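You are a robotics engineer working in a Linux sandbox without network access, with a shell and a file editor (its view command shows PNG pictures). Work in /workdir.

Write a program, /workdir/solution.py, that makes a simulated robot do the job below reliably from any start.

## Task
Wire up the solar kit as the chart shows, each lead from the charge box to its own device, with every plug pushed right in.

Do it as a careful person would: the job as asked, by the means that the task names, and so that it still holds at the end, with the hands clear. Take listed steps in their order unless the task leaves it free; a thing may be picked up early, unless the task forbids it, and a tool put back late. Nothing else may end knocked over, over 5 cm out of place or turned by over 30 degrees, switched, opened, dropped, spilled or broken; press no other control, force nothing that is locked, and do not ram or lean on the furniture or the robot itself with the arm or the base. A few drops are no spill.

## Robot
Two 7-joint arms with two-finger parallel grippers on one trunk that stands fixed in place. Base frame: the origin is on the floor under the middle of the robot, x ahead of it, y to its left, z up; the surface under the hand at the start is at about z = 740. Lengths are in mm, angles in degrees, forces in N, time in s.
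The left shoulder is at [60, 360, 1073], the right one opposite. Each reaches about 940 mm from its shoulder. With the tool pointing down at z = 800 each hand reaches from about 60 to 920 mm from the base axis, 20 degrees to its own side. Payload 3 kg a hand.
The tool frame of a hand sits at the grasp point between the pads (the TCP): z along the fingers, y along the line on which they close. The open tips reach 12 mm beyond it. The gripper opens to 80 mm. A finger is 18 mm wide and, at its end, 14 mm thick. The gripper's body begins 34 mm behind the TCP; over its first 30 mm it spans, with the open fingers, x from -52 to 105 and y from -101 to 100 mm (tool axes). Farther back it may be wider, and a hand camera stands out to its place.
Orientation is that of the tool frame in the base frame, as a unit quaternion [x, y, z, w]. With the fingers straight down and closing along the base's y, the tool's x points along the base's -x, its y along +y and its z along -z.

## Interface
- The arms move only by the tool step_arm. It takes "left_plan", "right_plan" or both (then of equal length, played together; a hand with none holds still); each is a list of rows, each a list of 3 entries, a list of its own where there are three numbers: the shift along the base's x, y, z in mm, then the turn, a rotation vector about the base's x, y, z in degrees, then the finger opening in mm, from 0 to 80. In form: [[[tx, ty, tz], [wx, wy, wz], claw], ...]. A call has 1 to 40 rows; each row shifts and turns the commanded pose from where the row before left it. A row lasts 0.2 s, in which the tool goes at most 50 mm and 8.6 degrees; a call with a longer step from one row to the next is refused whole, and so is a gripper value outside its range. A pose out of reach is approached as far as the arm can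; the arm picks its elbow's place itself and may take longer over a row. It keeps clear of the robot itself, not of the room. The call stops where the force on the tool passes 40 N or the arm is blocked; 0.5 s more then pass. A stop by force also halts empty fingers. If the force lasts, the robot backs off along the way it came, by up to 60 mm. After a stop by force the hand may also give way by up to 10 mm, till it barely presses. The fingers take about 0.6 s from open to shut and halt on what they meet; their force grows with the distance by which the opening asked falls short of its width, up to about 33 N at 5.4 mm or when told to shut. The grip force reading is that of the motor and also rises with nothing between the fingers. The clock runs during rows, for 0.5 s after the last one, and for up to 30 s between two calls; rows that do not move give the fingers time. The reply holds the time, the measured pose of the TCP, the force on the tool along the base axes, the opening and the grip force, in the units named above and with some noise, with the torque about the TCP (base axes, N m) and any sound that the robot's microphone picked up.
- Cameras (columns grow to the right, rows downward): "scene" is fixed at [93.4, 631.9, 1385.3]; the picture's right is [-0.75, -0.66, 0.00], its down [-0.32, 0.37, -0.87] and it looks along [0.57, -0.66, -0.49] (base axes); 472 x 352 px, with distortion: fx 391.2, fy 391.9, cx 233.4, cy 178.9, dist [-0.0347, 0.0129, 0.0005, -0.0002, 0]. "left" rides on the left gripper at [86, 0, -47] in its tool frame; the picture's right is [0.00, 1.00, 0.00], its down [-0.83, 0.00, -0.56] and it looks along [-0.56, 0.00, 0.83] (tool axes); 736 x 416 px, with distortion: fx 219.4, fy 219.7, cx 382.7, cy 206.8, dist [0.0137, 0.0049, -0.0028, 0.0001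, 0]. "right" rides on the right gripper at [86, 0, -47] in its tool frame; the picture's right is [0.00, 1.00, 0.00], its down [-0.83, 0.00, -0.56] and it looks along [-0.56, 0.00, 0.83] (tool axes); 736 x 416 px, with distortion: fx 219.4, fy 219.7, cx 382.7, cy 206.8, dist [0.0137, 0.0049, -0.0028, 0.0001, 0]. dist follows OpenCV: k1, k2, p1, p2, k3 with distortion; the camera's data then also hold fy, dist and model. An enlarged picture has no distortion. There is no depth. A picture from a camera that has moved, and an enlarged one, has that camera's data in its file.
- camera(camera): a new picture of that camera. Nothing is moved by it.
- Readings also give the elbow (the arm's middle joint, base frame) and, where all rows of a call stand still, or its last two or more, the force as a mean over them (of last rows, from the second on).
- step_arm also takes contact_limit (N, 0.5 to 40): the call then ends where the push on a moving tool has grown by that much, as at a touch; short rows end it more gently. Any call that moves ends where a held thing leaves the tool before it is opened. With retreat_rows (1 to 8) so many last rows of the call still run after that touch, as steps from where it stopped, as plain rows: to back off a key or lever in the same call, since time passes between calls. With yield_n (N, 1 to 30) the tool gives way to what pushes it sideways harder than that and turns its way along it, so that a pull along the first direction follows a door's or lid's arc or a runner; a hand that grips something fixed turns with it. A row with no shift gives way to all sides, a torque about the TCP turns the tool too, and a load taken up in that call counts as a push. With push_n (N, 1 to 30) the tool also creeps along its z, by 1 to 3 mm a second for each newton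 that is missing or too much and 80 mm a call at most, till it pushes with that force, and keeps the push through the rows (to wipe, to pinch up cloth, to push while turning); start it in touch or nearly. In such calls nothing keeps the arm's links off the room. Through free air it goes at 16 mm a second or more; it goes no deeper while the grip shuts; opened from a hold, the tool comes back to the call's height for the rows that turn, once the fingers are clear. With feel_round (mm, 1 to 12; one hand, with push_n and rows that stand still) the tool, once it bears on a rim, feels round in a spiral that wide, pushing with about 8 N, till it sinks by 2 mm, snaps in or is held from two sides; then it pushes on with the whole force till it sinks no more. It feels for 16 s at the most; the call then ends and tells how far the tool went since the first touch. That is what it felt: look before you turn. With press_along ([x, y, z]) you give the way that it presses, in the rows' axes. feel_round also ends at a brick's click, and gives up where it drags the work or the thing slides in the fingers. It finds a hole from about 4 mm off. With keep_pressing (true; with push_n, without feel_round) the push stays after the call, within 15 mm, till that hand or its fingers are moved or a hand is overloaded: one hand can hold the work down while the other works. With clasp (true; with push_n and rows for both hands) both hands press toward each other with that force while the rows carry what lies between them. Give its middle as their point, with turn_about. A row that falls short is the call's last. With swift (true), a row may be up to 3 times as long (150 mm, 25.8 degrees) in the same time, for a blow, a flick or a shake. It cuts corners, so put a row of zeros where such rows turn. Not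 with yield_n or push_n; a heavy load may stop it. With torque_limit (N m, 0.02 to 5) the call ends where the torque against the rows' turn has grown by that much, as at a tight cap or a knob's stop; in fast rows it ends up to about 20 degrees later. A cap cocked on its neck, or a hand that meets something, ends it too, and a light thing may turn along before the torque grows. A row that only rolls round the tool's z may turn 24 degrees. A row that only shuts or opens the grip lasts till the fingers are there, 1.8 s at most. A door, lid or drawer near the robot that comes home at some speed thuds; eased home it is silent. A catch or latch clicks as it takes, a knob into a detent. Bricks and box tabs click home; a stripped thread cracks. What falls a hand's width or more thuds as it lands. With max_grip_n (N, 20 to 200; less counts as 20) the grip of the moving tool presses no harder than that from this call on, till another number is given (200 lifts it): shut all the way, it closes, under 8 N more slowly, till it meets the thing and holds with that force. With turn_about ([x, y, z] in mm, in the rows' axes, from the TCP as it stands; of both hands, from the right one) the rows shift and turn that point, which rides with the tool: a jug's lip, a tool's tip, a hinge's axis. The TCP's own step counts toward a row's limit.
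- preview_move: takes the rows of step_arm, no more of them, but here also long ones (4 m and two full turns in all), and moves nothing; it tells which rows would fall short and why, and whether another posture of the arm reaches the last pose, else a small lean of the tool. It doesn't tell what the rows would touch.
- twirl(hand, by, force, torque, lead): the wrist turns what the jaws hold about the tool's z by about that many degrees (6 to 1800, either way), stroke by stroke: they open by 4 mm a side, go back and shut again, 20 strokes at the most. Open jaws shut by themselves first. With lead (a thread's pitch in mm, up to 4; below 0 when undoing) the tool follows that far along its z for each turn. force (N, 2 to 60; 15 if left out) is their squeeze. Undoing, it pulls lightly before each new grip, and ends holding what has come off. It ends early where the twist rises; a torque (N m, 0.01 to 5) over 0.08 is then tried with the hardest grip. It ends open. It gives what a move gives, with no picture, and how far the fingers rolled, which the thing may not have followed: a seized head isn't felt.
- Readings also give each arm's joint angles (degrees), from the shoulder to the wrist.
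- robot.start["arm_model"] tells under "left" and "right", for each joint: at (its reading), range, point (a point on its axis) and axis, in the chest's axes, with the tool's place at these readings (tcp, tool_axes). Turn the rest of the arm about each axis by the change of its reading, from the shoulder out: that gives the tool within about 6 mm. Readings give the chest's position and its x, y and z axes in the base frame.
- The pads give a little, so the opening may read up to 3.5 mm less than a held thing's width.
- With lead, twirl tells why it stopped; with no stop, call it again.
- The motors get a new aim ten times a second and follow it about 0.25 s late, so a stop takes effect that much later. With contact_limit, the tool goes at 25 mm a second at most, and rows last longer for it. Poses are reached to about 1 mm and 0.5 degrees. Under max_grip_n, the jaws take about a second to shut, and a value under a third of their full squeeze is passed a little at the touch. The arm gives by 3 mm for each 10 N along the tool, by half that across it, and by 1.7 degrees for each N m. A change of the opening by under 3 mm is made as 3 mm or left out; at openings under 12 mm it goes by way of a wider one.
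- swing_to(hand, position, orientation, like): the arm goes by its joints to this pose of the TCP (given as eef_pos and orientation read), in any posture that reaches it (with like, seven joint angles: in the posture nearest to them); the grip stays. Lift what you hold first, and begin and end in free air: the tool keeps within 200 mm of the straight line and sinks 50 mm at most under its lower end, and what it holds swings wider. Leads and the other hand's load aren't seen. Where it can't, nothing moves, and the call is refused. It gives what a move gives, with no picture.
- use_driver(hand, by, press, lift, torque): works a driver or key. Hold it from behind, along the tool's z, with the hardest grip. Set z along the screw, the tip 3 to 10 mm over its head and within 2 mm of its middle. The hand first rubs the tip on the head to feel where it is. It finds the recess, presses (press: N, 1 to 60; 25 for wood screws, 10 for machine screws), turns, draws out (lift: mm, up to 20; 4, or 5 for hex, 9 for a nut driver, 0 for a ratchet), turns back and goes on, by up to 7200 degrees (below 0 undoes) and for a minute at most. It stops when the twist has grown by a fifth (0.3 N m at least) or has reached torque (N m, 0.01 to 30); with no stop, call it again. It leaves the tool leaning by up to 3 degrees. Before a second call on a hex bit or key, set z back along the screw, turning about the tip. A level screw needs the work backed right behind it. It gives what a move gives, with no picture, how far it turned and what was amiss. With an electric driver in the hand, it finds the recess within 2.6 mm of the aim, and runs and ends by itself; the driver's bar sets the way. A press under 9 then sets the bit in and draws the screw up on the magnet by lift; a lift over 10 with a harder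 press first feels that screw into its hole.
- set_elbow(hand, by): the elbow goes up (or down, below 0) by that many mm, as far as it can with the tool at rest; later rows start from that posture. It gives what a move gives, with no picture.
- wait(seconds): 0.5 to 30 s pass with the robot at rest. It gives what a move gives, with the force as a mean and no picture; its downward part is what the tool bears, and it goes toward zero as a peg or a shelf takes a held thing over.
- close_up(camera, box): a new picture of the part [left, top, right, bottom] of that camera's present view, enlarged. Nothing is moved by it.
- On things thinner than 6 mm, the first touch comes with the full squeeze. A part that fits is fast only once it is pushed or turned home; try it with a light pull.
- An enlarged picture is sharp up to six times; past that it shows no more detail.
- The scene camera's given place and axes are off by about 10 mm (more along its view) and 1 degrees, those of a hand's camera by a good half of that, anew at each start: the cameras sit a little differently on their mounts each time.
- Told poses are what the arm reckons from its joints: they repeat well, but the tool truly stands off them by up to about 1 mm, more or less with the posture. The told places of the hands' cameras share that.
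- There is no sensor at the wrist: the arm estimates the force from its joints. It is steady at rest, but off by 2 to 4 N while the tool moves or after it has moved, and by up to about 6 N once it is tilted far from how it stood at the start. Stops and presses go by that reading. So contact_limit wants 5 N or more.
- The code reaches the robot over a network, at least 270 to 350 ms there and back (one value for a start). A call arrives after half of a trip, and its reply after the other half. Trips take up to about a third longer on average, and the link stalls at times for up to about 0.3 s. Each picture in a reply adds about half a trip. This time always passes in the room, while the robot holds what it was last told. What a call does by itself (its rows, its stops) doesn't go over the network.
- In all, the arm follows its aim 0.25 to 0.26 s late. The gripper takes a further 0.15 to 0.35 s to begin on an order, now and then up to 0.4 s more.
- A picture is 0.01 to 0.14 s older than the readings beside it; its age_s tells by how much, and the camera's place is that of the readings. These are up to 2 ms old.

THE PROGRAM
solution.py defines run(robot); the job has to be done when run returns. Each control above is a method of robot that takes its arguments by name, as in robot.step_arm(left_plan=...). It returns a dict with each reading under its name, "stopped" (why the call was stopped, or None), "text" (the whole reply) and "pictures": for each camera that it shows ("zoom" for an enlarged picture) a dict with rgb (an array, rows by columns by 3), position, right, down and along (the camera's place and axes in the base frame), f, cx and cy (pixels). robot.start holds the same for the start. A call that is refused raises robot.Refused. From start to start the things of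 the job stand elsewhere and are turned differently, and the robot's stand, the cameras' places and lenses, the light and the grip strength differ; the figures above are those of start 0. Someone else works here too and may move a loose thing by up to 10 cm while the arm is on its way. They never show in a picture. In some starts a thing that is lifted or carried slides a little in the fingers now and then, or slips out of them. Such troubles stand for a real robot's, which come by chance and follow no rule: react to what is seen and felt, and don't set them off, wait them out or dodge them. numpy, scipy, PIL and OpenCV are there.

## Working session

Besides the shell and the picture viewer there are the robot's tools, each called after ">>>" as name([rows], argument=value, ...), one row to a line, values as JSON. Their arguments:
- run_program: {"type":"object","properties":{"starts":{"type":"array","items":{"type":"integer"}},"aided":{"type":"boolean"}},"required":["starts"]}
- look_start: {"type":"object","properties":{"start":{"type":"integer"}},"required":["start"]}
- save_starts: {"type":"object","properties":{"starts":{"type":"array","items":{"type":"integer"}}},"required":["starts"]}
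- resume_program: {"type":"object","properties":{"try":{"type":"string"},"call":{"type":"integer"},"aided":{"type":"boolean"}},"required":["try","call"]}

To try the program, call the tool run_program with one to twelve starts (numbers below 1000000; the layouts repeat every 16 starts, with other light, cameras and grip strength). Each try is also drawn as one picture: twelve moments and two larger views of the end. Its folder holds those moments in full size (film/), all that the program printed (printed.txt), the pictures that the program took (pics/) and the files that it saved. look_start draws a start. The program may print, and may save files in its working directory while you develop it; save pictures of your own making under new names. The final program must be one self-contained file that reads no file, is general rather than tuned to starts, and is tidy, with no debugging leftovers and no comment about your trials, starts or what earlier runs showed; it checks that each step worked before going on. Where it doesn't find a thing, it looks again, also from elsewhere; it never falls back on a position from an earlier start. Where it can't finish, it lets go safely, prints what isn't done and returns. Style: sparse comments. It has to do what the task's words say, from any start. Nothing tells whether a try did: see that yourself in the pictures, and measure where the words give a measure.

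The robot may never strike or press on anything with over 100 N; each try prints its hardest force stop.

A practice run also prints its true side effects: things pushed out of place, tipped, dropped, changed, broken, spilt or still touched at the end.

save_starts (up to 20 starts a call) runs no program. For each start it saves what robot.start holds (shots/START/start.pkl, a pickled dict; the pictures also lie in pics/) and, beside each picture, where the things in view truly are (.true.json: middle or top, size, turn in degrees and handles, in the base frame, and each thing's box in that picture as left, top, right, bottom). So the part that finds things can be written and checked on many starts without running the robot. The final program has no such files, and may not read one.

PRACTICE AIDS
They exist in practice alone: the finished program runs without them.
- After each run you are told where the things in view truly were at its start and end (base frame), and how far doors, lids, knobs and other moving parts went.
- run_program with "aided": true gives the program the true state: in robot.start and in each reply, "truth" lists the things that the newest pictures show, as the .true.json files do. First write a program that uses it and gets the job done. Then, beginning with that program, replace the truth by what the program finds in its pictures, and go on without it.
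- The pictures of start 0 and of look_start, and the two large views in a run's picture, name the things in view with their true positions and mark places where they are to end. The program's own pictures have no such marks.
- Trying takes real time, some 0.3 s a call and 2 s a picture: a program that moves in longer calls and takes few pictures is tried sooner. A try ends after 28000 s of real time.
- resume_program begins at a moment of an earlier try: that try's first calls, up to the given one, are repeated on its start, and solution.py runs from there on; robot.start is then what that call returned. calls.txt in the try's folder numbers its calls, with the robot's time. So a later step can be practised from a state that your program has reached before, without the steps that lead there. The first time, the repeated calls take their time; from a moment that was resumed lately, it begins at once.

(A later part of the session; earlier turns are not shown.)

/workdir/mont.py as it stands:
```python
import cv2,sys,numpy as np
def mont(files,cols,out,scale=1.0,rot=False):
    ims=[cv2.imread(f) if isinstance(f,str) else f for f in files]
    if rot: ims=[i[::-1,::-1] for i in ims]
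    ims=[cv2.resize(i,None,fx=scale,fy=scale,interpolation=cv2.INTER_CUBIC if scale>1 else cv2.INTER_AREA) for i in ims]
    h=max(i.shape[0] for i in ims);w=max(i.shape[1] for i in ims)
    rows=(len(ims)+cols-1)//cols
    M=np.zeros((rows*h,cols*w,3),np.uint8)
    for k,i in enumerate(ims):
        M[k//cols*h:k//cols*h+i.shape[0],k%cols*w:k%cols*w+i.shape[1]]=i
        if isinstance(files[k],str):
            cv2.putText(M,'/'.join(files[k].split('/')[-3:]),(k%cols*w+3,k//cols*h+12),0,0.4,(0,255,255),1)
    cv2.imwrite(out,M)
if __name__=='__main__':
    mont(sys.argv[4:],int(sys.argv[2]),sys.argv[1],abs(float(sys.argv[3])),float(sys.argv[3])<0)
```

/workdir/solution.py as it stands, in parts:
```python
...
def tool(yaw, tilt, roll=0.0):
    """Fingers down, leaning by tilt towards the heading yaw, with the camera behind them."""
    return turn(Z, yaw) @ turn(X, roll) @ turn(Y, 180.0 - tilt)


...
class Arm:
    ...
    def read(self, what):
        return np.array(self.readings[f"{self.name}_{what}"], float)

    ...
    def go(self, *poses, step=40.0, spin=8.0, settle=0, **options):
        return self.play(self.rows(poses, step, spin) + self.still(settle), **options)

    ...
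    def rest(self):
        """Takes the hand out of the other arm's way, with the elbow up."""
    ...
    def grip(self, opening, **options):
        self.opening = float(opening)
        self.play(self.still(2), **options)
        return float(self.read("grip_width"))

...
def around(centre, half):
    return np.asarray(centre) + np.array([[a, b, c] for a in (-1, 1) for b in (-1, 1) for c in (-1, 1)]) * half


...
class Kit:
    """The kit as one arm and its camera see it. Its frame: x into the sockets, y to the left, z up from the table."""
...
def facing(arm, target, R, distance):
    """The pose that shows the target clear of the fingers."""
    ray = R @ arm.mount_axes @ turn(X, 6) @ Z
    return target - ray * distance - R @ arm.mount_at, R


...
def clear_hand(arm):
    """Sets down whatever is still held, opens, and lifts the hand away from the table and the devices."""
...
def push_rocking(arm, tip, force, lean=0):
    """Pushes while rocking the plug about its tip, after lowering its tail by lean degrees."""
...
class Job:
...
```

View /workdir/runs/042_start777777/film.png

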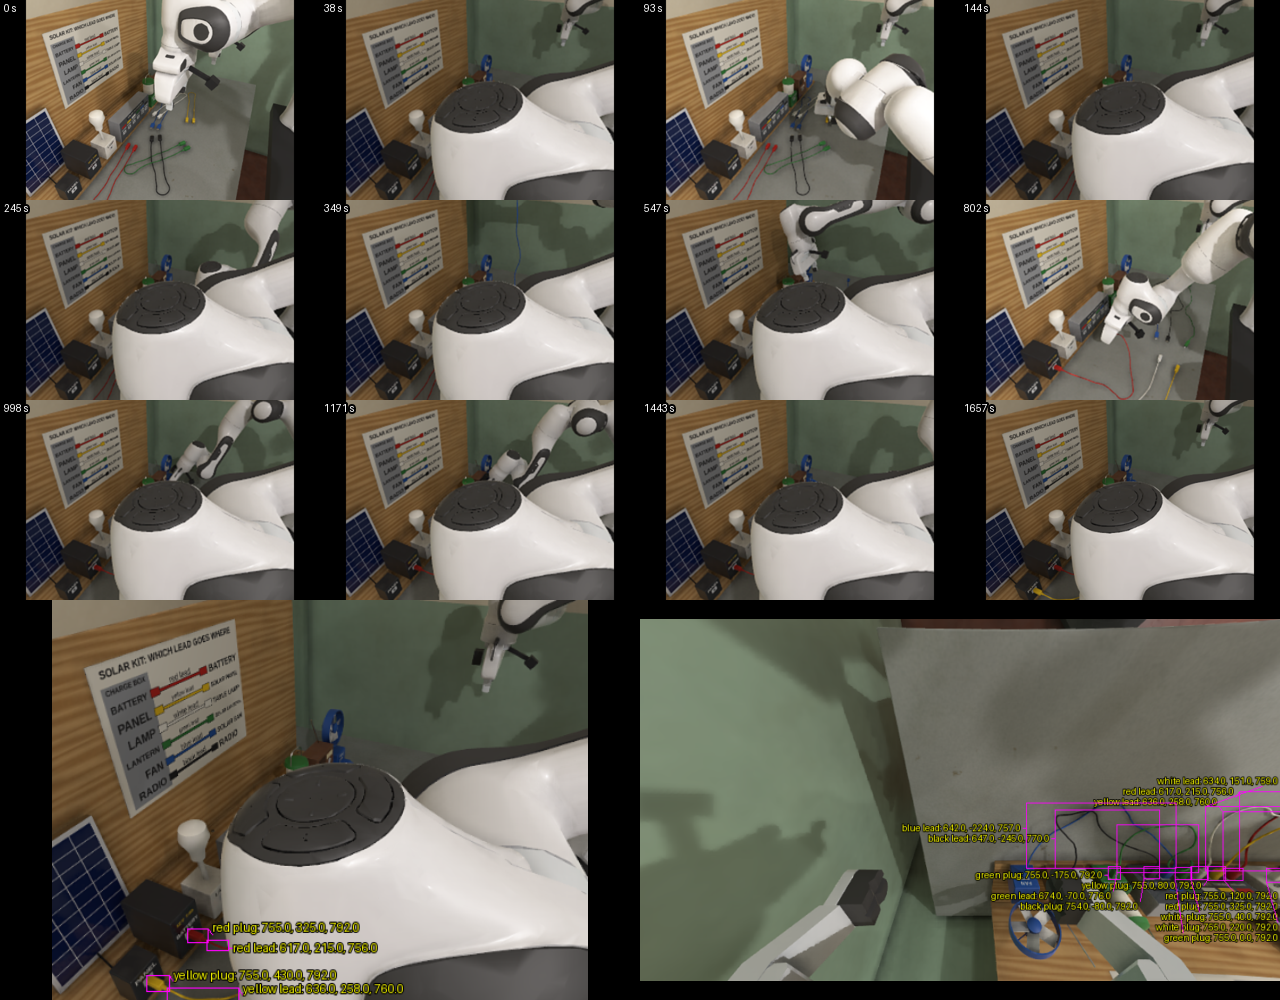

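```bash
cd /workdir && python3 -c "
import cv2; print(cv2.imread('runs/042_start777777/film.png').shape)"; head -5 runs/042_start350/calls.txt; tail -25 runs/042_start350/calls.txt | cut -c1-220
```

```text
(1000, 1280, 3)
1 3.6 s step_arm
2 5.9 s step_arm
3 6.2 s close_up
4 9.2 s step_arm
5 9.6 s close_up
522 1463.1 s preview_move
523 1468.5 s step_arm
524 1470.8 s step_arm
525 1473.2 s step_arm
526 1475.0 s step_arm
527 1479.3 s step_arm
528 1491.1 s step_arm
529 1494.0 s step_arm
530 1496.0 s step_arm
531 1498.4 s step_arm
532 1500.7 s step_arm
533 1505.5 s step_arm
534 1507.8 s step_arm
535 1510.2 s step_arm
536 1512.5 s step_arm
537 1512.9 s close_up
538 1515.3 s step_arm
539 1515.7 s close_up
540 1519.6 s step_arm
541 1521.4 s set_elbow
542 1525.4 s step_arm
543 1525.8 s close_up
544 1528.8 s step_arm
545 1529.2 s close_up
546 1533.0 s step_arm
```

```bash
cd /workdir; f=$(ls shots/*/pics/*.true.json | head -1); head -c 900 $f; echo; ls src; ls runs/033*; cat runs/033*/printed.txt | tail -20; grep -n "def run" -A40 runs/033*/solution.py | tail -60
```

```text
{"time_s": 0.0, "things": [{"name": "yellow lead", "centre": [502.0, -186.0, 743.0], "corners": [[554.0, -64.0, 747.0], [523.0, -54.0, 747.0], [463.0, -295.0, 742.0], [489.0, -303.0, 742.0]], "top_z": 747.0, "box": [86, 105, 245, 163]}, {"name": "yellow plug", "centre": [529.0, -32.0, 747.0], "size": [14.0, 14.0, 50.0], "yaw": -17.0, "tilt": 90, "foot_top_z": [740.0, 754.0], "box": [244, 145, 272, 157]}, {"name": "yellow plug", "centre": [561.0, -42.0, 747.0], "size": [14.0, 14.0, 50.0], "yaw": -19.0, "tilt": 90, "foot_top_z": [740.0, 754.0], "box": [245, 160, 272, 173]}, {"name": "red lead", "centre": [657.0, 281.0, 743.0], "corners": [[719.0, 163.0, 747.0], [628.0, 396.0, 742.0], [600.0, 381.0, 742.0], [689.0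, 153.0, 747.0]], "top_z": 747.0, "box": [361, 180, 471, 228]}, {"name": "red plug", "centre": [695.0, 131.0, 747.0], "size": [14.0, 14.0, 50.0], "yaw": -164.0, "tilt": 90, "foot_t
a_core.py
b_kit.py
c_sight.py
d_plan.py
e_hands.py
f_job.py
m1.py
r1.py
x1.py
x10.py
x11.py
x12.py
x13.py
x2.py
x3.py
x4.py
x5.py
x6.py
x7.py
x8.py
x9.py
z_dbg.py
calls.txt
film.png
printed.txt
solution.py
start [694.5 270.3 800.2] [-18.  -0.   5.] [([703.0, 270.0, 792.0], 91)] ['heard: snap']
push26 [695.9 270.2 800.4] [-26.   2.   7.] [([705.0, 270.0, 792.0], 91)] []
rock29 [697.3 270.  800.8] [-30.  -2.   8.] [([705.0, 270.0, 792.0], 90)] []
open [697.3 270.  800.8] [-2. -1.  0.] [([705.0, 270.0, 792.0], 90)] []
2:def run(robot):
3-    def show(tag, r):
4-        T = [t for t in robot.camera(camera='scene').get('truth', []) if t['name'] == 'white plug' and t['centre'][0] > 690]
5-        print(tag, np.round(r['left_eef_pos'], 1), np.round(r['left_ft_force']), [(t['centre'], t['tilt']) for t in T], [l for l in r['text'].splitlines() if l.startswith('heard')])
6-    still = [[[0, 0, 0], [0, 0, 0], 0]]
7-    show('start', robot.start)
8-    show('push26', robot.step_arm(left_plan=still * 8, push_n=26, press_along=[1, 0, 0]))
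9-    X, Y, Z = np.eye(3)
10-    rocking = [[(sign * shift).tolist(), (sign * twist).tolist(), 0.0] for shift, twist in ((-0.5 * Z, -Y), (0.4 * Y, Z)) for sign in (1, 0.5, -0.5, -1, -1, -0.5, 0.5, 1)]
11-    show('rock29', robot.step_arm(left_plan=still * 3 + rocking, push_n=29, press_along=[1, 0, 0], turn_about=[33, 0, -9]))
12-    show('open', robot.step_arm(left_plan=[[[0, 0, 0], [0, 0, 0], 26]] * 2))
```

```bash
cd /workdir && cat build.sh final.sh; cat src/x13.py; cat runs/042_start350/printed.txt; sed -n '470,546p' runs/042_start350/calls.txt | tr '\n' ';'
```

```text
#!/bin/bash
# build.sh MAIN : debug build
cd /workdir; cat src/[a-h]_*.py src/z_dbg.py $1 > solution.py; python3 -m py_compile solution.py
#!/bin/bash
# final.sh : clean build without debugging
cd /workdir; cat src/[a-h]_*.py src/m1.py | grep -v '#DBG' > /tmp/raw.py
python3 - <<'P'
import re
s=open('/tmp/raw.py').read()
s=re.sub(r'\n+(# ---- .* ----)\n',r'\n\n\n\1\n',s)
s=re.sub(r'\n+def run\(robot\)',r'\n\n\ndef run(robot)',s)
open('/workdir/solution.py','w').write(s.rstrip()+'\n')
P
python3 -m py_compile solution.py && ! grep -n 'dbg\|_D\[\|\.other\b[^(]' solution.py; python3 -m pyflakes solution.py 2>/dev/null; wc -l solution.py
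CASES = {  # robot time at the resume point -> lanes so far, stray lead, its place
    418: ((('yellow', 0), ('green', 0), ('black', 1), ('blue', 2), ('white', 1)), 'red', (-300, -560)),
    999: ((('yellow', 0), ('green', 0), ('blue', 2), ('white', 1), ('red', 2), ('black', 1)), 'red', (-190, 150)),
    644: ((('yellow', 0), ('green', 0), ('black', 1), ('blue', 2), ('white', 1), ('red', 2)), 'black', (-250, 50)),
    448: ((('yellow', 0), ('green', 0), ('red', 1), ('blue', 1), ('white', 2)), 'black', (-290, 550)),
    417: ((('yellow', 0), ('green', 0), ('red', 1), ('blue', 1), ('white', 2)), 'black', (-248, 383)),
    423: ((('yellow', 0), ('green', 0), ('black', 1), ('red', 1), ('blue', 2)), 'white', (-222, -560)),
}
def run(robot):
    lanes, stray, place = CASES[min(CASES, key=lambda t: abs(t - robot.start['t'] - 0.05))]
    robot.start['arm_model'] = {'left': {'point': [[60, 360, 0]]}, 'right': {'point': [[60, -360, 0]]}}
    robot.start['pictures'] = {n: robot.camera(camera=n)['pictures'][n] for n in ('left', 'right')}
    robot.start.setdefault('chest position', [0, 0, 1073])
    job = Job(robot)
    for arm in job.arms:
        arm.rest()
    job.first_sight_of_box = lambda: np.array([745.0, 0, 792])
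    job.measure_kit()
    for c, i in lanes:
        job.lanes[c] = LANES[i] * (1, job.arm_for(c).side)
        job.last_seen[c] = list(job.lanes[c]); job.last_laid[job.arm_for(c)] = c
    job.last_seen[stray], job.unsorted = [np.array(place, float)], [stray]
    for _ in range(5):
        while job.advance(job.unsorted, job.ways_to_lay_out, [MIDDLE]):
            pass
        job.unsorted = job.out_of_lane()
        dbg('NOTE STRAY', *job.unsorted)
        if not job.unsorted:
            break
    for y in (300, -300):
        job.use(job.arms[y < 0]); job.survey((-200, y))
    job.withdraw()
    print(stray, job.unsorted, dict(job.moves))
could not lay out the blue lead this time: the right hand was held up on its way
all six leads are plugged in
470 1325.4 s step_arm;471 1329.8 s step_arm;472 1331.5 s step_arm;473 1333.9 s step_arm;474 1337.7 s step_arm;475 1338.0 s close_up;476 1340.0 s step_arm;477 1340.3 s close_up;478 1342.2 s step_arm;479 1342.5 s close_up;480 1343.5 s preview_move;481 1348.3 s step_arm;482 1350.6 s step_arm;483 1353.0 s step_arm;484 1354.7 s step_arm;485 1359.0 s step_arm;486 1368.9 s step_arm;487 1371.5 s step_arm;488 1373.4 s step_arm;489 1376.0 s step_arm;490 1378.2 s step_arm;491 1382.9 s step_arm;492 1385.2 s step_arm;493 1387.7 s step_arm;494 1392.2 s step_arm;495 1394.8 s set_elbow;496 1396.9 s step_arm;497 1397.2 s close_up;498 1399.2 s step_arm;499 1399.6 s close_up;500 1402.2 s step_arm;501 1402.5 s close_up;502 1403.4 s preview_move;503 1408.0 s step_arm;504 1412.9 s step_arm;505 1415.3 s step_arm;506 1417.0 s step_arm;507 1421.3 s step_arm;508 1433.9 s step_arm;509 1436.5 s step_arm;510 1438.4 s step_arm;511 1440.7 s step_arm;512 1442.9 s step_arm;513 1447.6 s step_arm;514 1450.1 s step_arm;515 1452.6 s step_arm;516 1455.8 s step_arm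;517 1456.1 s close_up;518 1458.7 s step_arm;519 1459.1 s close_up;520 1461.6 s step_arm;521 1462.1 s close_up;522 1463.1 s preview_move;523 1468.5 s step_arm;524 1470.8 s step_arm;525 1473.2 s step_arm;526 1475.0 s step_arm;527 1479.3 s step_arm;528 1491.1 s step_arm;529 1494.0 s step_arm;530 1496.0 s step_arm;531 1498.4 s step_arm;532 1500.7 s step_arm;533 1505.5 s step_arm;534 1507.8 s step_arm;535 1510.2 s step_arm;536 1512.5 s step_arm;537 1512.9 s close_up;538 1515.3 s step_arm;539 1515.7 s close_up;540 1519.6 s step_arm;541 1521.4 s set_elbow;542 1525.4 s step_arm;543 1525.8 s close_up;544 1528.8 s step_arm;545 1529.2 s close_up;546 1533.0 s step_arm;
```

```bash
cd /workdir && cat > src/x14.py <<'E'
def run(robot):
    robot.start['arm_model'] = {'left': {'point': [[60, 360, 0]]}, 'right': {'point': [[60, -360, 0]]}}
    robot.start['pictures'] = {n: robot.camera(camera=n)['pictures'][n] for n in ('left', 'right')}
    robot.start.setdefault('chest position', [0, 0, 1073])
    job = Job(robot)
    arm = job.arms[1]
    def show(tag):
        T = [t for t in robot.camera(camera='right').get('truth', []) if t['name'] == 'black plug']
        print(tag, np.round(arm.at, 1), np.round(arm.read('ft_force')), [(t['centre'], t['yaw'], t['tilt']) for t in T], arm.heard)
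    job.arms[0].rest()
    arm.rest()
    arm.kit = Kit(np.array([770.0, -130, 792]), 0.0)
    job.working = arm
    def look():
        for y in (-435, -230, -190, -540):
            p = np.array([765.0, y, 797])
            arm.opening = 80.0
            arm.go(facing(arm, p, tool(0, 22), 175), settle=2)
            arm.look(around(p - X * 10, (25, 25, 5)))
    arm.go(([600, -435, 950], tool(0, 20)))
    look()
    show('before')
    arm.opening = 27.0
    R = tool(0, 32)
    at = np.array([743.0, -435, 801.5])
    arm.go((at + (-45, 0, 70), R), settle=2)
    arm.go((at + (-10, 0, 24), R), step=10, settle=2)
    print(arm.go((at, R), step=3, contact_limit=8))
    print('width', arm.grip(0))
    show('gripped')
    tip = np.array([25 + 11, 0, -9.5]) @ tool(0, 31)
    push_rocking(arm, tip, 26)
    show('rock26')
    push_rocking(arm, tip, 29)
    show('rock29')
    arm.grip(27)
    show('open')
    clear_hand(arm)
    look()
    show('after')
    arm.rest()
E
cat src/[a-h]_*.py src/x14.py | grep -v '#DBG' > solution.py; python3 -m py_compile solution.py
```

```text
(no output)
```

>>> resume_program(try="042_start350", call=546, aided=true)

```text
start 350: the program ran to its end; ended at 1592 s after 36 calls; force stops 0; side effects: none; picture: runs/043_start350/film.png
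truly, at the start (base frame, mm): yellow lead middle [578.0, -358.0, 743.0]; yellow plug middle [514.0, -215.0, 747.0], turned 17.0 degrees; yellow plug middle [546.0, -206.0, 747.0], turned 17.0 degrees; red lead middle [730.0, 123.0, 744.0]; red plug middle [698.0, -25.0, 747.0], turned 166.0 degrees; red plug middle [731.0, -34.0, 747.0], turned 166.0 degrees; white lead middle [692.0, -341.0, 743.0]; white plug middle [675.0, -186.0, 747.0], turned 0.0 degrees; white plug middle [709.0, -186.0, 747.0], turned 0.0 degrees; green lead middle [521.0, 26.0, 743.0]; green plug middle [532.0, -129.0, 747.0], turned -170.0 degrees; green plug middle [566.0, -123.0, 747.0], turned -170.0 degrees; black lead middle [682.0, 100.0, 742.0]; black plug middle [610.0, -38.0, 746.0], turned 158.0 degrees; black plug middle [641.0, -50.0, 746.0], turned 158.0 degrees; blue lead middle [542.0, -387.0, 743.0]
truly, at the end (base frame, mm): yellow lead middle [635.0, 103.0, 764.0]; yellow plug middle [755.0, 280.0, 792.0], turned -90.0 degrees; yellow plug middle [755.0, -70.0, 792.0], turned -90.0 degrees; red lead middle [612.0, 62.0, 759.0]; red plug middle [755.0, -30.0, 792.0], turned -90.0 degrees; red plug middle [755.0, 175.0, 792.0], turned -90.0 degrees; white lead middle [617.0, -33.0, 768.0]; white plug middle [755.0, -110.0, 792.0], turned -115.0 degrees; white plug middle [755.0, 70.0, 792.0], turned -90.0 degrees; green lead middle [610.0, -249.0, 759.0]; green plug middle [755.0, -325.0, 792.0], turned -90.0 degrees; green plug middle [755.0, -150.0, 792.0], turned -90.0 degrees; black lead middle [615.0, -339.0, 754.0]; black plug middle [754.0, -435.0, 792.0], turned -90.0 degrees; black plug middle [754.0, -230.0, 791.0], turned -89.0 degrees; blue lead middle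 [656.0, -376.0, 756.0]
before [ 729.1 -540.5  898.5] [1. 0. 2.] [([753.0, -435.0, 792.0], -89.0, 91), ([754.0, -230.0, 791.0], -89.0, 92)] 
None
width 17.2
gripped [ 743.3 -434.8  801.7] [-0. -1.  2.] [([753.0, -435.0, 792.0], -91.0, 91), ([754.0, -230.0, 791.0], -89.0, 92)] 
rock26 [ 745.9 -435.2  801.7] [-26.  -0.  10.] [([754.0, -435.0, 792.0], -90.0, 90), ([754.0, -230.0, 791.0], -89.0, 92)] 
rock29 [ 746.9 -435.1  801.4] [-30.   4.   9.] [([754.0, -435.0, 792.0], -90.0, 90), ([754.0, -230.0, 791.0], -89.0, 92)] 
open [ 746.8 -435.1  801.4] [1. 1. 0.] [([754.0, -435.0, 792.0], -90.0, 91), ([754.0, -230.0, 791.0], -89.0, 92)] 
after [ 728.6 -539.9  898.8] [ 0. -1.  0.] [([754.0, -435.0, 792.0], -90.0, 91), ([754.0, -230.0, 791.0], -89.0, 92)]
```

```bash
cd /workdir && cp old/solution_041.py solution.py; ls runs/043_start350/pics/*zoom.png; python3 mont.py v/m.png 4 0.6 $(ls runs/043_start350/pics/*_zoom.png | sort -t/ -k4 -n)
```

```text
runs/043_start350/pics/613_zoom.png
runs/043_start350/pics/615_zoom.png
runs/043_start350/pics/617_zoom.png
runs/043_start350/pics/620_zoom.png
runs/043_start350/pics/635_zoom.png
runs/043_start350/pics/637_zoom.png
runs/043_start350/pics/639_zoom.png
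runs/043_start350/pics/641_zoom.png
```

View /workdir/v/m.png

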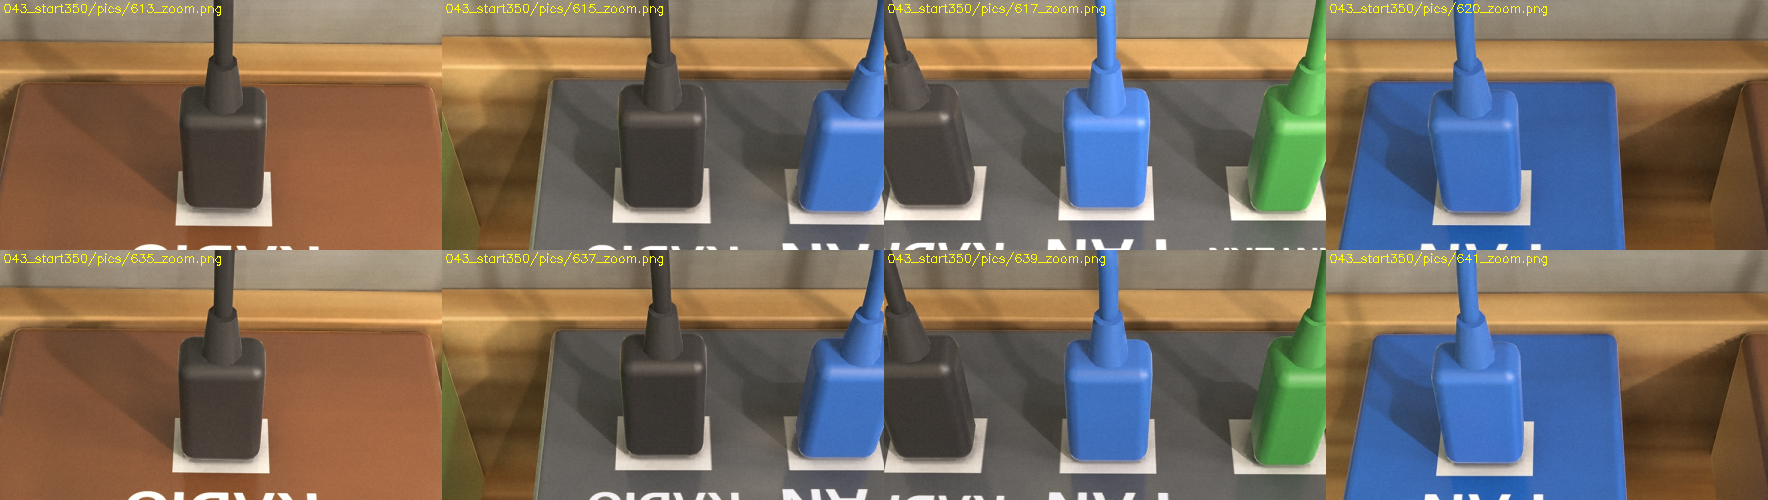

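```bash
cd /workdir && cmp solution.py old/solution_041.py && echo "final in place"; ls runs | grep -E 'start(400|402|404|405|406|407|408|409|411|412|414|417)$'
```

```text
final in place
```

>>> run_program(starts=[400,402,404,405,406,407,408,409,411,412,414,417])

```text
start 400: the program ran to its end; ended at 2041 s after 798 calls; force stops 1, the hardest at 57 N; side effects: none; picture: runs/044_start400/film.png
truly, at the start (base frame, mm): yellow lead middle [502.0, -186.0, 743.0]; yellow plug middle [529.0, -32.0, 747.0], turned -17.0 degrees; yellow plug middle [561.0, -42.0, 747.0], turned -19.0 degrees; red lead middle [657.0, 281.0, 743.0]; red plug middle [695.0, 131.0, 747.0], turned -164.0 degrees; red plug middle [727.0, 141.0, 747.0], turned -160.0 degrees; white lead middle [715.0, -141.0, 742.0]; white plug middle [695.0, 4.0, 747.0], turned 20.0 degrees; white plug middle [727.0, 16.0, 747.0], turned 20.0 degrees; green lead middle [492.0, 214.0, 743.0]; green plug middle [488.0, 58.0, 747.0], turned -175.0 degrees; green plug middle [522.0, 61.0, 747.0], turned -175.0 degrees; black lead middle [686.0, 349.0, 744.0]; black plug middle [614.0, 210.0, 746.0], turned 159.0 degrees; black plug middle [645.0, 200.0, 746.0], turned 162.0 degrees; blue lead middle [507.0, -79.0, 742.0]
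truly, at the end (base frame, mm): yellow lead middle [636.0, 309.0, 760.0]; yellow plug middle [755.0, 480.0, 792.0], turned -90.0 degrees; yellow plug middle [755.0, 130.0, 792.0], turned -90.0 degrees; red lead middle [613.0, 275.0, 758.0]; red plug middle [755.0, 170.0, 792.0], turned -90.0 degrees; red plug middle [755.0, 375.0, 792.0], turned -90.0 degrees; white lead middle [615.0, 206.0, 758.0]; white plug middle [755.0, 270.0, 792.0], turned -89.0 degrees; white plug middle [755.0, 90.0, 792.0], turned -90.0 degrees; green lead middle [611.0, -48.0, 758.0]; green plug middle [755.0, -125.0, 792.0], turned -90.0 degrees; green plug middle [755.0, 50.0, 792.0], turned -91.0 degrees; black lead middle [658.0, -200.0, 758.0]; black plug middle [754.0, -30.0, 792.0], turned -90.0 degrees; black plug middle [744.0, -394.0, 751.0], turned 43.0 degrees; blue lead middle [696.0, -180.0, 779.0]
could not plug in the blue lead this time: the left hand did not find the plug's tip
not done: black lead to the radio

start 402: the program ran to its end; ended at 1223 s after 465 calls; force stops 0; side effects: none; picture: runs/044_start402/film.png
truly, at the start (base frame, mm): yellow lead middle [627.0, -221.0, 745.0]; yellow plug middle [526.0, -100.0, 747.0], turned 30.0 degrees; yellow plug middle [557.0, -85.0, 747.0], turned 28.0 degrees; red lead middle [655.0, 178.0, 743.0]; red plug middle [630.0, 30.0, 747.0], turned -175.0 degrees; red plug middle [665.0, 19.0, 747.0], turned -179.0 degrees; white lead middle [677.0, -185.0, 745.0]; white plug middle [701.0, -32.0, 747.0], turned -15.0 degrees; white plug middle [734.0, -40.0, 747.0], turned -18.0 degrees; green lead middle [545.0, 313.0, 743.0]; green plug middle [514.0, 157.0, 747.0], turned 172.0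 degrees; green plug middle [550.0, 162.0, 747.0], turned -179.0 degrees; black lead middle [613.0, 285.0, 742.0]; black plug middle [606.0, 122.0, 746.0], turned -173.0 degrees; black plug middle [656.0, 144.0, 746.0], turned 174.0 degrees; blue lead middle [627.0, -225.0, 744.0]
truly, at the end (base frame, mm): yellow lead middle [635.0, 257.0, 763.0]; yellow plug middle [755.0, 430.0, 792.0], turned -90.0 degrees; yellow plug middle [755.0, 80.0, 792.0], turned -90.0 degrees; red lead middle [612.0, 218.0, 760.0]; red plug middle [755.0, 120.0, 792.0], turned -90.0 degrees; red plug middle [755.0, 325.0, 792.0], turned -90.0 degrees; white lead middle [612.0, 138.0, 769.0]; white plug middle [755.0, 40.0, 792.0], turned -116.0 degrees; white plug middle [755.0, 220.0, 792.0], turned -90.0 degrees; green lead middle [610.0, -100.0, 759.0]; green plug middle [755.0, -175.0, 792.0], turned -90.0 degrees; green plug middle [755.0, 0.0, 792.0], turned -90.0 degrees; black lead middle [612.0, -187.0, 758.0]; black plug middle [754.0, -285.0, 792.0], turned -90.0 degrees; black plug middle [754.0, -80.0, 791.0], turned -90.0 degrees; blue lead middle [641.0, -223.0, 758.0]
all six leads are plugged in

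start 404: the program ran to its end; ended at 1269 s after 480 calls; force stops 0; side effects: none; picture: runs/044_start404/film.png
truly, at the start (base frame, mm): yellow lead middle [481.0, -238.0, 743.0]; yellow plug middle [524.0, -88.0, 747.0], turned -22.0 degrees; yellow plug middle [555.0, -101.0, 747.0], turned -22.0 degrees; red lead middle [717.0, 186.0, 743.0]; red plug middle [681.0, 35.0, 747.0], turned 173.0 degrees; red plug middle [715.0, 31.0, 747.0], turned 173.0 degrees; white lead middle [668.0, -262.0, 743.0]; white plug middle [678.0, -112.0, 747.0], turned 2.0 degrees; white plug middle [712.0, -110.0, 747.0], turned -13.0 degrees; green lead middle [487.0, 230.0, 743.0]; green plug middle [490.0, 74.0, 747.0], turned -173.0 degrees; green plug middle [523.0, 78.0, 747.0], turned -173.0 degrees; black lead middle [592.0, 183.0, 742.0]; black plug middle [602.0, 28.0, 746.0], turned -170.0 degrees; black plug middle [636.0, 34.0, 746.0], turned -170.0 degrees; blue lead middle [622.0, -227.0, 743.0]
truly, at the end (base frame, mm): yellow lead middle [636.0, 257.0, 762.0]; yellow plug middle [755.0, 430.0, 792.0], turned -90.0 degrees; yellow plug middle [755.0, 80.0, 792.0], turned -90.0 degrees; red lead middle [617.0, 203.0, 756.0]; red plug middle [755.0, 120.0, 792.0], turned -90.0 degrees; red plug middle [755.0, 325.0, 792.0], turned -90.0 degrees; white lead middle [615.0, 142.0, 770.0]; white plug middle [755.0, 40.0, 792.0], turned -59.0 degrees; white plug middle [755.0, 220.0, 792.0], turned -90.0 degrees; green lead middle [610.0, -99.0, 759.0]; green plug middle [754.0, -175.0, 792.0], turned -90.0 degrees; green plug middle [755.0, 0.0, 792.0], turned -91.0 degrees; black lead middle [613.0, -190.0, 757.0]; black plug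 middle [754.0, -285.0, 792.0], turned -90.0 degrees; black plug middle [754.0, -80.0, 792.0], turned -90.0 degrees; blue lead middle [654.0, -220.0, 757.0]
all six leads are plugged in

start 405: the program ran to its end; ended at 1324 s after 511 calls; force stops 0; side effects: none; picture: runs/044_start405/film.png
truly, at the start (base frame, mm): yellow lead middle [545.0, -424.0, 743.0]; yellow plug middle [548.0, -268.0, 747.0], turned -7.0 degrees; yellow plug middle [582.0, -272.0, 747.0], turned -7.0 degrees; red lead middle [720.0, 98.0, 742.0]; red plug middle [691.0, -44.0, 747.0], turned 153.0 degrees; red plug middle [722.0, -60.0, 747.0], turned 153.0 degrees; white lead middle [647.0, -348.0, 743.0]; white plug middle [682.0, -197.0, 747.0], turned -19.0 degrees; white plug middle [714.0, -208.0, 747.0], turned -19.0 degrees; green lead middle [541.0, 150.0, 743.0]; green plug middle [513.0, -3.0, 747.0], turned 176.0 degrees; green plug middle [547.0, -6.0, 747.0], turned 176.0 degrees; black lead middle [611.0, 113.0, 742.0]; black plug middle [608.0, -42.0, 746.0], turned -175.0 degrees; black plug middle [642.0, -39.0, 746.0], turned -175.0 degrees; blue lead middle [505.0, -245.0, 742.0]
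truly, at the end (base frame, mm): yellow lead middle [644.0, 148.0, 764.0]; yellow plug middle [755.0, -20.0, 792.0], turned -90.0 degrees; yellow plug middle [755.0, 330.0, 792.0], turned -90.0 degrees; red lead middle [616.0, 103.0, 758.0]; red plug middle [755.0, 20.0, 792.0], turned -90.0 degrees; red plug middle [755.0, 225.0, 792.0], turned -90.0 degrees; white lead middle [616.0, 17.0, 768.0]; white plug middle [755.0, -60.0, 792.0], turned -107.0 degrees; white plug middle [754.0, 120.0, 791.0], turned -90.0 degrees; green lead middle [610.0, -200.0, 760.0]; green plug middle [755.0, -275.0, 792.0], turned -90.0 degrees; green plug middle [755.0, -100.0, 792.0], turned -90.0 degrees; black lead middle [614.0, -290.0, 755.0]; black plug middle [754.0, -385.0, 791.0], turned -90.0 degrees; black plug middle [754.0, -180.0, 792.0], turned -90.0 degrees; blue lead middle [638.0, -322.0, 762.0]
all six leads are plugged in

start 406: the program ran to its end; ended at 1145 s after 432 calls; force stops 0; side effects: none; picture: runs/044_start406/film.png
truly, at the start (base frame, mm): yellow lead middle [505.0, -307.0, 743.0]; yellow plug middle [541.0, -156.0, 747.0], turned -20.0 degrees; yellow plug middle [573.0, -168.0, 747.0], turned -20.0 degrees; red lead middle [654.0, 269.0, 743.0]; red plug middle [679.0, 117.0, 747.0], turned -167.0 degrees; red plug middle [713.0, 123.0, 747.0], turned -167.0 degrees; white lead middle [699.0, -264.0, 743.0]; white plug middle [661.0, -113.0, 747.0], turned 8.0 degrees; white plug middle [695.0, -109.0, 747.0], turned 8.0 degrees; green lead middle [517.0, 275.0, 743.0]; green plug middle [524.0, 120.0, 747.0], turned -171.0 degrees; green plug middle [557.0, 125.0, 747.0], turned -171.0 degrees; black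 lead middle [600.0, 280.0, 743.0]; black plug middle [603.0, 124.0, 746.0], turned -175.0 degrees; black plug middle [636.0, 131.0, 746.0], turned -173.0 degrees; blue lead middle [635.0, -156.0, 742.0]
truly, at the end (base frame, mm): yellow lead middle [637.0, 258.0, 760.0]; yellow plug middle [755.0, 430.0, 792.0], turned -90.0 degrees; yellow plug middle [755.0, 80.0, 792.0], turned -90.0 degrees; red lead middle [613.0, 225.0, 758.0]; red plug middle [755.0, 120.0, 792.0], turned -90.0 degrees; red plug middle [754.0, 325.0, 791.0], turned -90.0 degrees; white lead middle [612.0, 139.0, 757.0]; white plug middle [755.0, 220.0, 792.0], turned -90.0 degrees; white plug middle [755.0, 40.0, 792.0], turned -90.0 degrees; green lead middle [610.0, -99.0, 759.0]; green plug middle [754.0, -175.0, 792.0], turned -90.0 degrees; green plug middle [755.0, 0.0, 792.0], turned -90.0 degrees; black lead middle [613.0, -190.0, 755.0]; black plug middle [754.0, -285.0, 792.0], turned -90.0 degrees; black plug middle [754.0, -80.0, 791.0], turned -90.0 degrees; blue lead middle [646.0, -207.0, 761.0]
all six leads are plugged in

start 407: the program ran to its end; ended at 1268 s after 482 calls; force stops 0; side effects: none; picture: runs/044_start407/film.png
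truly, at the start (base frame, mm): yellow lead middle [567.0, -163.0, 743.0]; yellow plug middle [528.0, -12.0, 747.0], turned 8.0 degrees; yellow plug middle [562.0, -7.0, 747.0], turned 8.0 degrees; red lead middle [718.0, 324.0, 743.0]; red plug middle [700.0, 169.0, 747.0], turned 180.0 degrees; red plug middle [734.0, 169.0, 747.0], turned 180.0 degrees; white lead middle [680.0, -125.0, 742.0]; white plug middle [683.0, 33.0, 747.0], turned -23.0 degrees; white plug middle [714.0, 19.0, 747.0], turned -23.0 degrees; green lead middle [484.0, 382.0, 743.0]; green plug middle [548.0, 240.0, 747.0], turned -149.0 degrees; green plug middle [577.0, 257.0, 747.0], turned -149.0 degrees; black lead middle [600.0, 269.0, 742.0]; black plug middle [587.0, 117.0, 746.0], turned -144.0 degrees; black plug middle [614.0, 137.0, 746.0], turned -144.0 degrees; blue lead middle [641.0, -199.0, 742.0]
truly, at the end (base frame, mm): yellow lead middle [636.0, 308.0, 760.0]; yellow plug middle [755.0, 480.0, 792.0], turned -90.0 degrees; yellow plug middle [755.0, 130.0, 792.0], turned -90.0 degrees; red lead middle [615.0, 263.0, 757.0]; red plug middle [755.0, 170.0, 792.0], turned -90.0 degrees; red plug middle [755.0, 375.0, 792.0], turned -90.0 degrees; white lead middle [618.0, 214.0, 766.0]; white plug middle [755.0, 90.0, 792.0], turned 90.0 degrees; white plug middle [755.0, 270.0, 792.0], turned 90.0 degrees; green lead middle [631.0, -68.0, 759.0]; green plug middle [755.0, 50.0, 792.0], turned -90.0 degrees; green plug middle [755.0, -125.0, 792.0], turned -90.0 degrees; black lead middle [631.0, -90.0, 761.0]; black plug middle [754.0, -30.0, 792.0], turned -90.0 degrees; black plug middle [754.0, -235.0, 792.0], turned -90.0 degrees; blue lead middle [640.0, -172.0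, 761.0]
all six leads are plugged in

start 408: the program ran to its end; ended at 1215 s after 450 calls; force stops 0; side effects: none; picture: runs/044_start408/film.png
truly, at the start (base frame, mm): yellow lead middle [571.0, -315.0, 743.0]; yellow plug middle [495.0, -180.0, 747.0], turned 23.0 degrees; yellow plug middle [526.0, -166.0, 747.0], turned 23.0 degrees; red lead middle [623.0, 208.0, 744.0]; red plug middle [640.0, 52.0, 748.0], turned -171.0 degrees; red plug middle [668.0, 61.0, 747.0], turned -168.0 degrees; white lead middle [673.0, -329.0, 743.0]; white plug middle [630.0, -182.0, 747.0], turned 14.0 degrees; white plug middle [663.0, -173.0, 747.0], turned 14.0 degrees; green lead middle [542.0, 68.0, 744.0]; green plug middle [435.0, -46.0, 747.0], turned 143.0 degrees; green plug middle [463.0, -66.0, 747.0], turned 143.0 degrees; black lead middle [640.0, 135.0, 743.0]; black plug middle [625.0, -20.0, 746.0], turned -180.0 degrees; black plug middle [659.0, -19.0, 746.0], turned -179.0 degrees; blue lead middle [638.0, -240.0, 742.0]
truly, at the end (base frame, mm): yellow lead middle [586.0, 208.0, 760.0]; yellow plug middle [705.0, 380.0, 792.0], turned -90.0 degrees; yellow plug middle [705.0, 30.0, 792.0], turned -90.0 degrees; red lead middle [570.0, 189.0, 771.0]; red plug middle [705.0, 70.0, 792.0], turned 90.0 degrees; red plug middle [705.0, 275.0, 792.0], turned 90.0 degrees; white lead middle [564.0, 97.0, 756.0]; white plug middle [704.0, 170.0, 792.0], turned -90.0 degrees; white plug middle [705.0, -10.0, 791.0], turned -90.0 degrees; green lead middle [580.0, -169.0, 760.0]; green plug middle [705.0, -50.0, 792.0], turned -90.0 degrees; green plug middle [705.0, -225.0, 792.0], turned -90.0 degrees; black lead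 middle [581.0, -267.0, 766.0]; black plug middle [704.0, -335.0, 792.0], turned 91.0 degrees; black plug middle [704.0, -130.0, 792.0], turned 90.0 degrees; blue lead middle [592.0, -271.0, 757.0]
all six leads are plugged in

start 409: the program ran to its end; ended at 1861 s after 662 calls; force stops 0; side effects: none; picture: runs/044_start409/film.png
truly, at the start (base frame, mm): yellow lead middle [415.0, -226.0, 743.0]; yellow plug middle [455.0, -75.0, 747.0], turned -21.0 degrees; yellow plug middle [487.0, -88.0, 747.0], turned -21.0 degrees; red lead middle [652.0, 234.0, 743.0]; red plug middle [633.0, 80.0, 747.0], turned 179.0 degrees; red plug middle [667.0, 79.0, 747.0], turned 179.0 degrees; white lead middle [681.0, -271.0, 743.0]; white plug middle [647.0, -120.0, 747.0], turned 7.0 degrees; white plug middle [680.0, -116.0, 747.0], turned 7.0 degrees; green lead middle [450.0, 197.0, 743.0]; green plug middle [449.0, 40.0, 747.0], turned -174.0 degrees; green plug middle [483.0, 47.0, 747.0], turned -173.0 degrees; black lead middle [516.0, 210.0, 743.0]; black plug middle [560.0, 60.0, 746.0], turned -157.0 degrees; black plug middle [591.0, 73.0, 746.0], turned -156.0 degrees; blue lead middle [531.0, -160.0, 742.0]
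truly, at the end (base frame, mm): yellow lead middle [586.0, 253.0, 760.0]; yellow plug middle [705.0, 430.0, 792.0], turned -90.0 degrees; yellow plug middle [705.0, 80.0, 792.0], turned -90.0 degrees; red lead middle [563.0, 226.0, 757.0]; red plug middle [705.0, 120.0, 792.0], turned -90.0 degrees; red plug middle [705.0, 325.0, 792.0], turned -90.0 degrees; white lead middle [565.0, 118.0, 755.0]; white plug middle [705.0, 220.0, 792.0], turned -90.0 degrees; white plug middle [704.0, 40.0, 792.0], turned -90.0 degrees; green lead middle [560.0, -84.0, 763.0]; green plug middle [705.0, -175.0, 792.0], turned -13.0 degrees; green plug middle [705.0, 0.0, 792.0], turned -90.0 degrees; black lead middle [574.0, -207.0, 758.0]; black plug middle [704.0, -80.0, 792.0], turned -90.0 degrees; black plug middle [704.0, -286.0, 791.0], turned -89.0 degrees; blue lead middle [604.0, -224.0, 757.0]
all six leads are plugged in

start 411: the program ran to its end; ended at 1208 s after 454 calls; force stops 0; side effects: none; picture: runs/044_start411/film.png
truly, at the start (base frame, mm): yellow lead middle [544.0, -189.0, 743.0]; yellow plug middle [525.0, -34.0, 747.0], turned 0.0 degrees; yellow plug middle [559.0, -34.0, 747.0], turned 0.0 degrees; red lead middle [707.0, 237.0, 743.0]; red plug middle [683.0, 83.0, 747.0], turned 177.0 degrees; red plug middle [717.0, 81.0, 747.0], turned 177.0 degrees; white lead middle [720.0, -246.0, 743.0]; white plug middle [698.0, -92.0, 747.0], turned 1.0 degrees; white plug middle [733.0, -90.0, 747.0], turned 2.0 degrees; green lead middle [602.0, 292.0, 744.0]; green plug middle [524.0, 156.0, 747.0], turned 161.0 degrees; green plug middle [556.0, 144.0, 747.0], turned 164.0 degrees; black lead middle [593.0,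 299.0, 743.0]; black plug middle [617.0, 146.0, 746.0], turned -168.0 degrees; black plug middle [651.0, 155.0, 746.0], turned -168.0 degrees; blue lead middle [652.0, -93.0, 742.0]
truly, at the end (base frame, mm): yellow lead middle [637.0, 258.0, 760.0]; yellow plug middle [755.0, 430.0, 792.0], turned -90.0 degrees; yellow plug middle [755.0, 80.0, 792.0], turned -90.0 degrees; red lead middle [614.0, 222.0, 757.0]; red plug middle [755.0, 120.0, 792.0], turned -90.0 degrees; red plug middle [755.0, 325.0, 792.0], turned -90.0 degrees; white lead middle [611.0, 141.0, 759.0]; white plug middle [755.0, 220.0, 792.0], turned -90.0 degrees; white plug middle [755.0, 40.0, 792.0], turned -90.0 degrees; green lead middle [610.0, -101.0, 759.0]; green plug middle [755.0, -175.0, 792.0], turned -90.0 degrees; green plug middle [755.0, 0.0, 792.0], turned -91.0 degrees; black lead middle [614.0, -191.0, 755.0]; black plug middle [754.0, -285.0, 791.0], turned -90.0 degrees; black plug middle [754.0, -80.0, 792.0], turned -90.0 degrees; blue lead middle [638.0, -221.0, 762.0]
all six leads are plugged in

start 412: the program ran to its end; ended at 1552 s after 574 calls; force stops 0; side effects: none; picture: runs/044_start412/film.png
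truly, at the start (base frame, mm): yellow lead middle [590.0, -316.0, 745.0]; yellow plug middle [496.0, -193.0, 747.0], turned 24.0 degrees; yellow plug middle [526.0, -174.0, 747.0], turned 32.0 degrees; red lead middle [699.0, 202.0, 742.0]; red plug middle [679.0, 53.0, 747.0], turned 167.0 degrees; red plug middle [713.0, 45.0, 747.0], turned 167.0 degrees; white lead middle [653.0, -300.0, 743.0]; white plug middle [694.0, -150.0, 747.0], turned -22.0 degrees; white plug middle [726.0, -162.0, 747.0], turned -22.0 degrees; green lead middle [509.0, 69.0, 743.0]; green plug middle [506.0, -87.0, 747.0], turned -175.0 degrees; green plug middle [540.0, -84.0, 747.0], turned -175.0 degrees; black lead middle [636.0, 130.0, 742.0]; black plug middle [644.0, -19.0, 746.0], turned 176.0 degrees; black plug middle [678.0, -21.0, 746.0], turned 176.0 degrees; blue lead middle [541.0, -238.0, 742.0]
truly, at the end (base frame, mm): yellow lead middle [637.0, 154.0, 758.0]; yellow plug middle [755.0, 330.0, 792.0], turned -90.0 degrees; yellow plug middle [755.0, -20.0, 792.0], turned -90.0 degrees; red lead middle [614.0, 115.0, 757.0]; red plug middle [755.0, 20.0, 792.0], turned -90.0 degrees; red plug middle [755.0, 225.0, 792.0], turned -90.0 degrees; white lead middle [614.0, 45.0, 757.0]; white plug middle [755.0, 120.0, 792.0], turned -90.0 degrees; white plug middle [755.0, -60.0, 792.0], turned -90.0 degrees; green lead middle [611.0, -202.0, 759.0]; green plug middle [755.0, -275.0, 792.0], turned -90.0 degrees; green plug middle [755.0, -100.0, 792.0], turned -90.0 degrees; black lead middle [616.0, -306.0, 757.0]; black plug middle [754.0, -385.0, 792.0], turned -90.0 degrees; black plug middle [754.0, -180.0, 792.0], turned -90.0 degrees; blue lead middle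 [655.0, -322.0, 757.0]
could not lay out the blue lead this time: the fingers did not get the blue plug as they should
could not lay out the blue lead this time: something lies under the fingers
could not lay out the blue lead this time: something lies under the fingers
could not lay out the blue lead this time: the fingers did not get the blue plug as they should
could not lay aside the blue lead this time: the right hand was held up on its way
all six leads are plugged in

start 414: the program ran to its end; ended at 1457 s after 557 calls; force stops 0; side effects: none; picture: runs/044_start414/film.png
truly, at the start (base frame, mm): yellow lead middle [578.0, -358.0, 743.0]; yellow plug middle [514.0, -215.0, 747.0], turned 17.0 degrees; yellow plug middle [546.0, -207.0, 747.0], turned 17.0 degrees; red lead middle [730.0, 122.0, 744.0]; red plug middle [698.0, -25.0, 747.0], turned 166.0 degrees; red plug middle [731.0, -34.0, 747.0], turned 166.0 degrees; white lead middle [692.0, -341.0, 743.0]; white plug middle [675.0, -186.0, 747.0], turned 0.0 degrees; white plug middle [709.0, -186.0, 747.0], turned 0.0 degrees; green lead middle [521.0, 26.0, 743.0]; green plug middle [532.0, -130.0, 747.0], turned -170.0 degrees; green plug middle [566.0, -124.0, 747.0], turned -170.0 degrees; black lead middle [682.0, 100.0, 742.0]; black plug middle [609.0, -38.0, 746.0], turned 158.0 degrees; black plug middle [641.0, -50.0, 746.0], turned 158.0 degrees; blue lead middle [542.0, -387.0, 743.0]
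truly, at the end (base frame, mm): yellow lead middle [634.0, 96.0, 767.0]; yellow plug middle [755.0, 280.0, 792.0], turned -90.0 degrees; yellow plug middle [755.0, -70.0, 792.0], turned -90.0 degrees; red lead middle [613.0, 66.0, 757.0]; red plug middle [755.0, -30.0, 792.0], turned -90.0 degrees; red plug middle [755.0, 175.0, 792.0], turned -90.0 degrees; white lead middle [620.0, -34.0, 773.0]; white plug middle [755.0, -110.0, 792.0], turned -97.0 degrees; white plug middle [755.0, 70.0, 792.0], turned -90.0 degrees; green lead middle [610.0, -250.0, 760.0]; green plug middle [754.0, -325.0, 792.0], turned -90.0 degrees; green plug middle [755.0, -150.0, 792.0], turned -90.0 degrees; black lead middle [612.0, -334.0, 757.0]; black plug middle [754.0, -435.0, 791.0], turned -90.0 degrees; black plug middle [754.0, -230.0, 792.0], turned -90.0 degrees; blue lead middle [637.0, -373.0, 766.0]
all six leads are plugged in

start 417: the program ran to its end; ended at 1530 s after 558 calls; force stops 0; side effects: none; picture: runs/044_start417/film.png
truly, at the start (base frame, mm): yellow lead middle [589.0, -283.0, 743.0]; yellow plug middle [531.0, -139.0, 747.0], turned 16.0 degrees; yellow plug middle [564.0, -130.0, 747.0], turned 16.0 degrees; red lead middle [705.0, 302.0, 743.0]; red plug middle [705.0, 147.0, 747.0], turned -174.0 degrees; red plug middle [739.0, 151.0, 747.0], turned -173.0 degrees; white lead middle [687.0, -254.0, 744.0]; white plug middle [702.0, -99.0, 747.0], turned -12.0 degrees; white plug middle [736.0, -106.0, 747.0], turned -8.0 degrees; green lead middle [608.0, 166.0, 743.0]; green plug middle [501.0, 51.0, 747.0], turned 146.0 degrees; green plug middle [529.0, 32.0, 747.0], turned 144.0 degrees; black lead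 middle [572.0, 186.0, 744.0]; black plug middle [634.0, 43.0, 746.0], turned -151.0 degrees; black plug middle [665.0, 63.0, 746.0], turned -158.0 degrees; blue lead middle [714.0, -173.0, 742.0]
truly, at the end (base frame, mm): yellow lead middle [636.0, 258.0, 760.0]; yellow plug middle [755.0, 430.0, 792.0], turned -90.0 degrees; yellow plug middle [755.0, 80.0, 792.0], turned -90.0 degrees; red lead middle [613.0, 226.0, 759.0]; red plug middle [755.0, 120.0, 792.0], turned -90.0 degrees; red plug middle [755.0, 325.0, 792.0], turned -90.0 degrees; white lead middle [612.0, 137.0, 757.0]; white plug middle [754.0, 220.0, 791.0], turned -90.0 degrees; white plug middle [755.0, 40.0, 792.0], turned -89.0 degrees; green lead middle [619.0, -118.0, 762.0]; green plug middle [755.0, 0.0, 792.0], turned -32.0 degrees; green plug middle [755.0, -175.0, 792.0], turned 138.0 degrees; black lead middle [619.0, -187.0, 760.0]; black plug middle [754.0, -285.0, 791.0], turned -90.0 degrees; black plug middle [754.0, -80.0, 792.0], turned -90.0 degrees; blue lead middle [641.0, -222.0, 759.0]
all six leads are plugged in
```

```bash
cd /workdir && rm -f v/final.png; python3 t40.py '044_*'; cp v/final.png v/final_044.png; mkdir -p v/end044; for d in runs/044_*; do s=${d##*start}; python3 mont.py v/end044/$s.png 4 0.6 $(ls $d/pics/*_zoom.png | sort -t/ -k4 -n | tail -4); done; ls v/end044
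```

```text
400.png
402.png
404.png
405.png
406.png
407.png
408.png
409.png
411.png
412.png
414.png
417.png
```

```bash
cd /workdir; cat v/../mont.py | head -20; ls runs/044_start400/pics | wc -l
```

```text
import cv2,sys,numpy as np
def mont(files,cols,out,scale=1.0,rot=False):
    ims=[cv2.imread(f) if isinstance(f,str) else f for f in files]
    if rot: ims=[i[::-1,::-1] for i in ims]
    ims=[cv2.resize(i,None,fx=scale,fy=scale,interpolation=cv2.INTER_CUBIC if scale>1 else cv2.INTER_AREA) for i in ims]
    h=max(i.shape[0] for i in ims);w=max(i.shape[1] for i in ims)
    rows=(len(ims)+cols-1)//cols
    M=np.zeros((rows*h,cols*w,3),np.uint8)
    for k,i in enumerate(ims):
        M[k//cols*h:k//cols*h+i.shape[0],k%cols*w:k%cols*w+i.shape[1]]=i
        if isinstance(files[k],str):
            cv2.putText(M,'/'.join(files[k].split('/')[-3:]),(k%cols*w+3,k//cols*h+12),0,0.4,(0,255,255),1)
    cv2.imwrite(out,M)
if __name__=='__main__':
    mont(sys.argv[4:],int(sys.argv[2]),sys.argv[1],abs(float(sys.argv[3])),float(sys.argv[3])<0)
392
```

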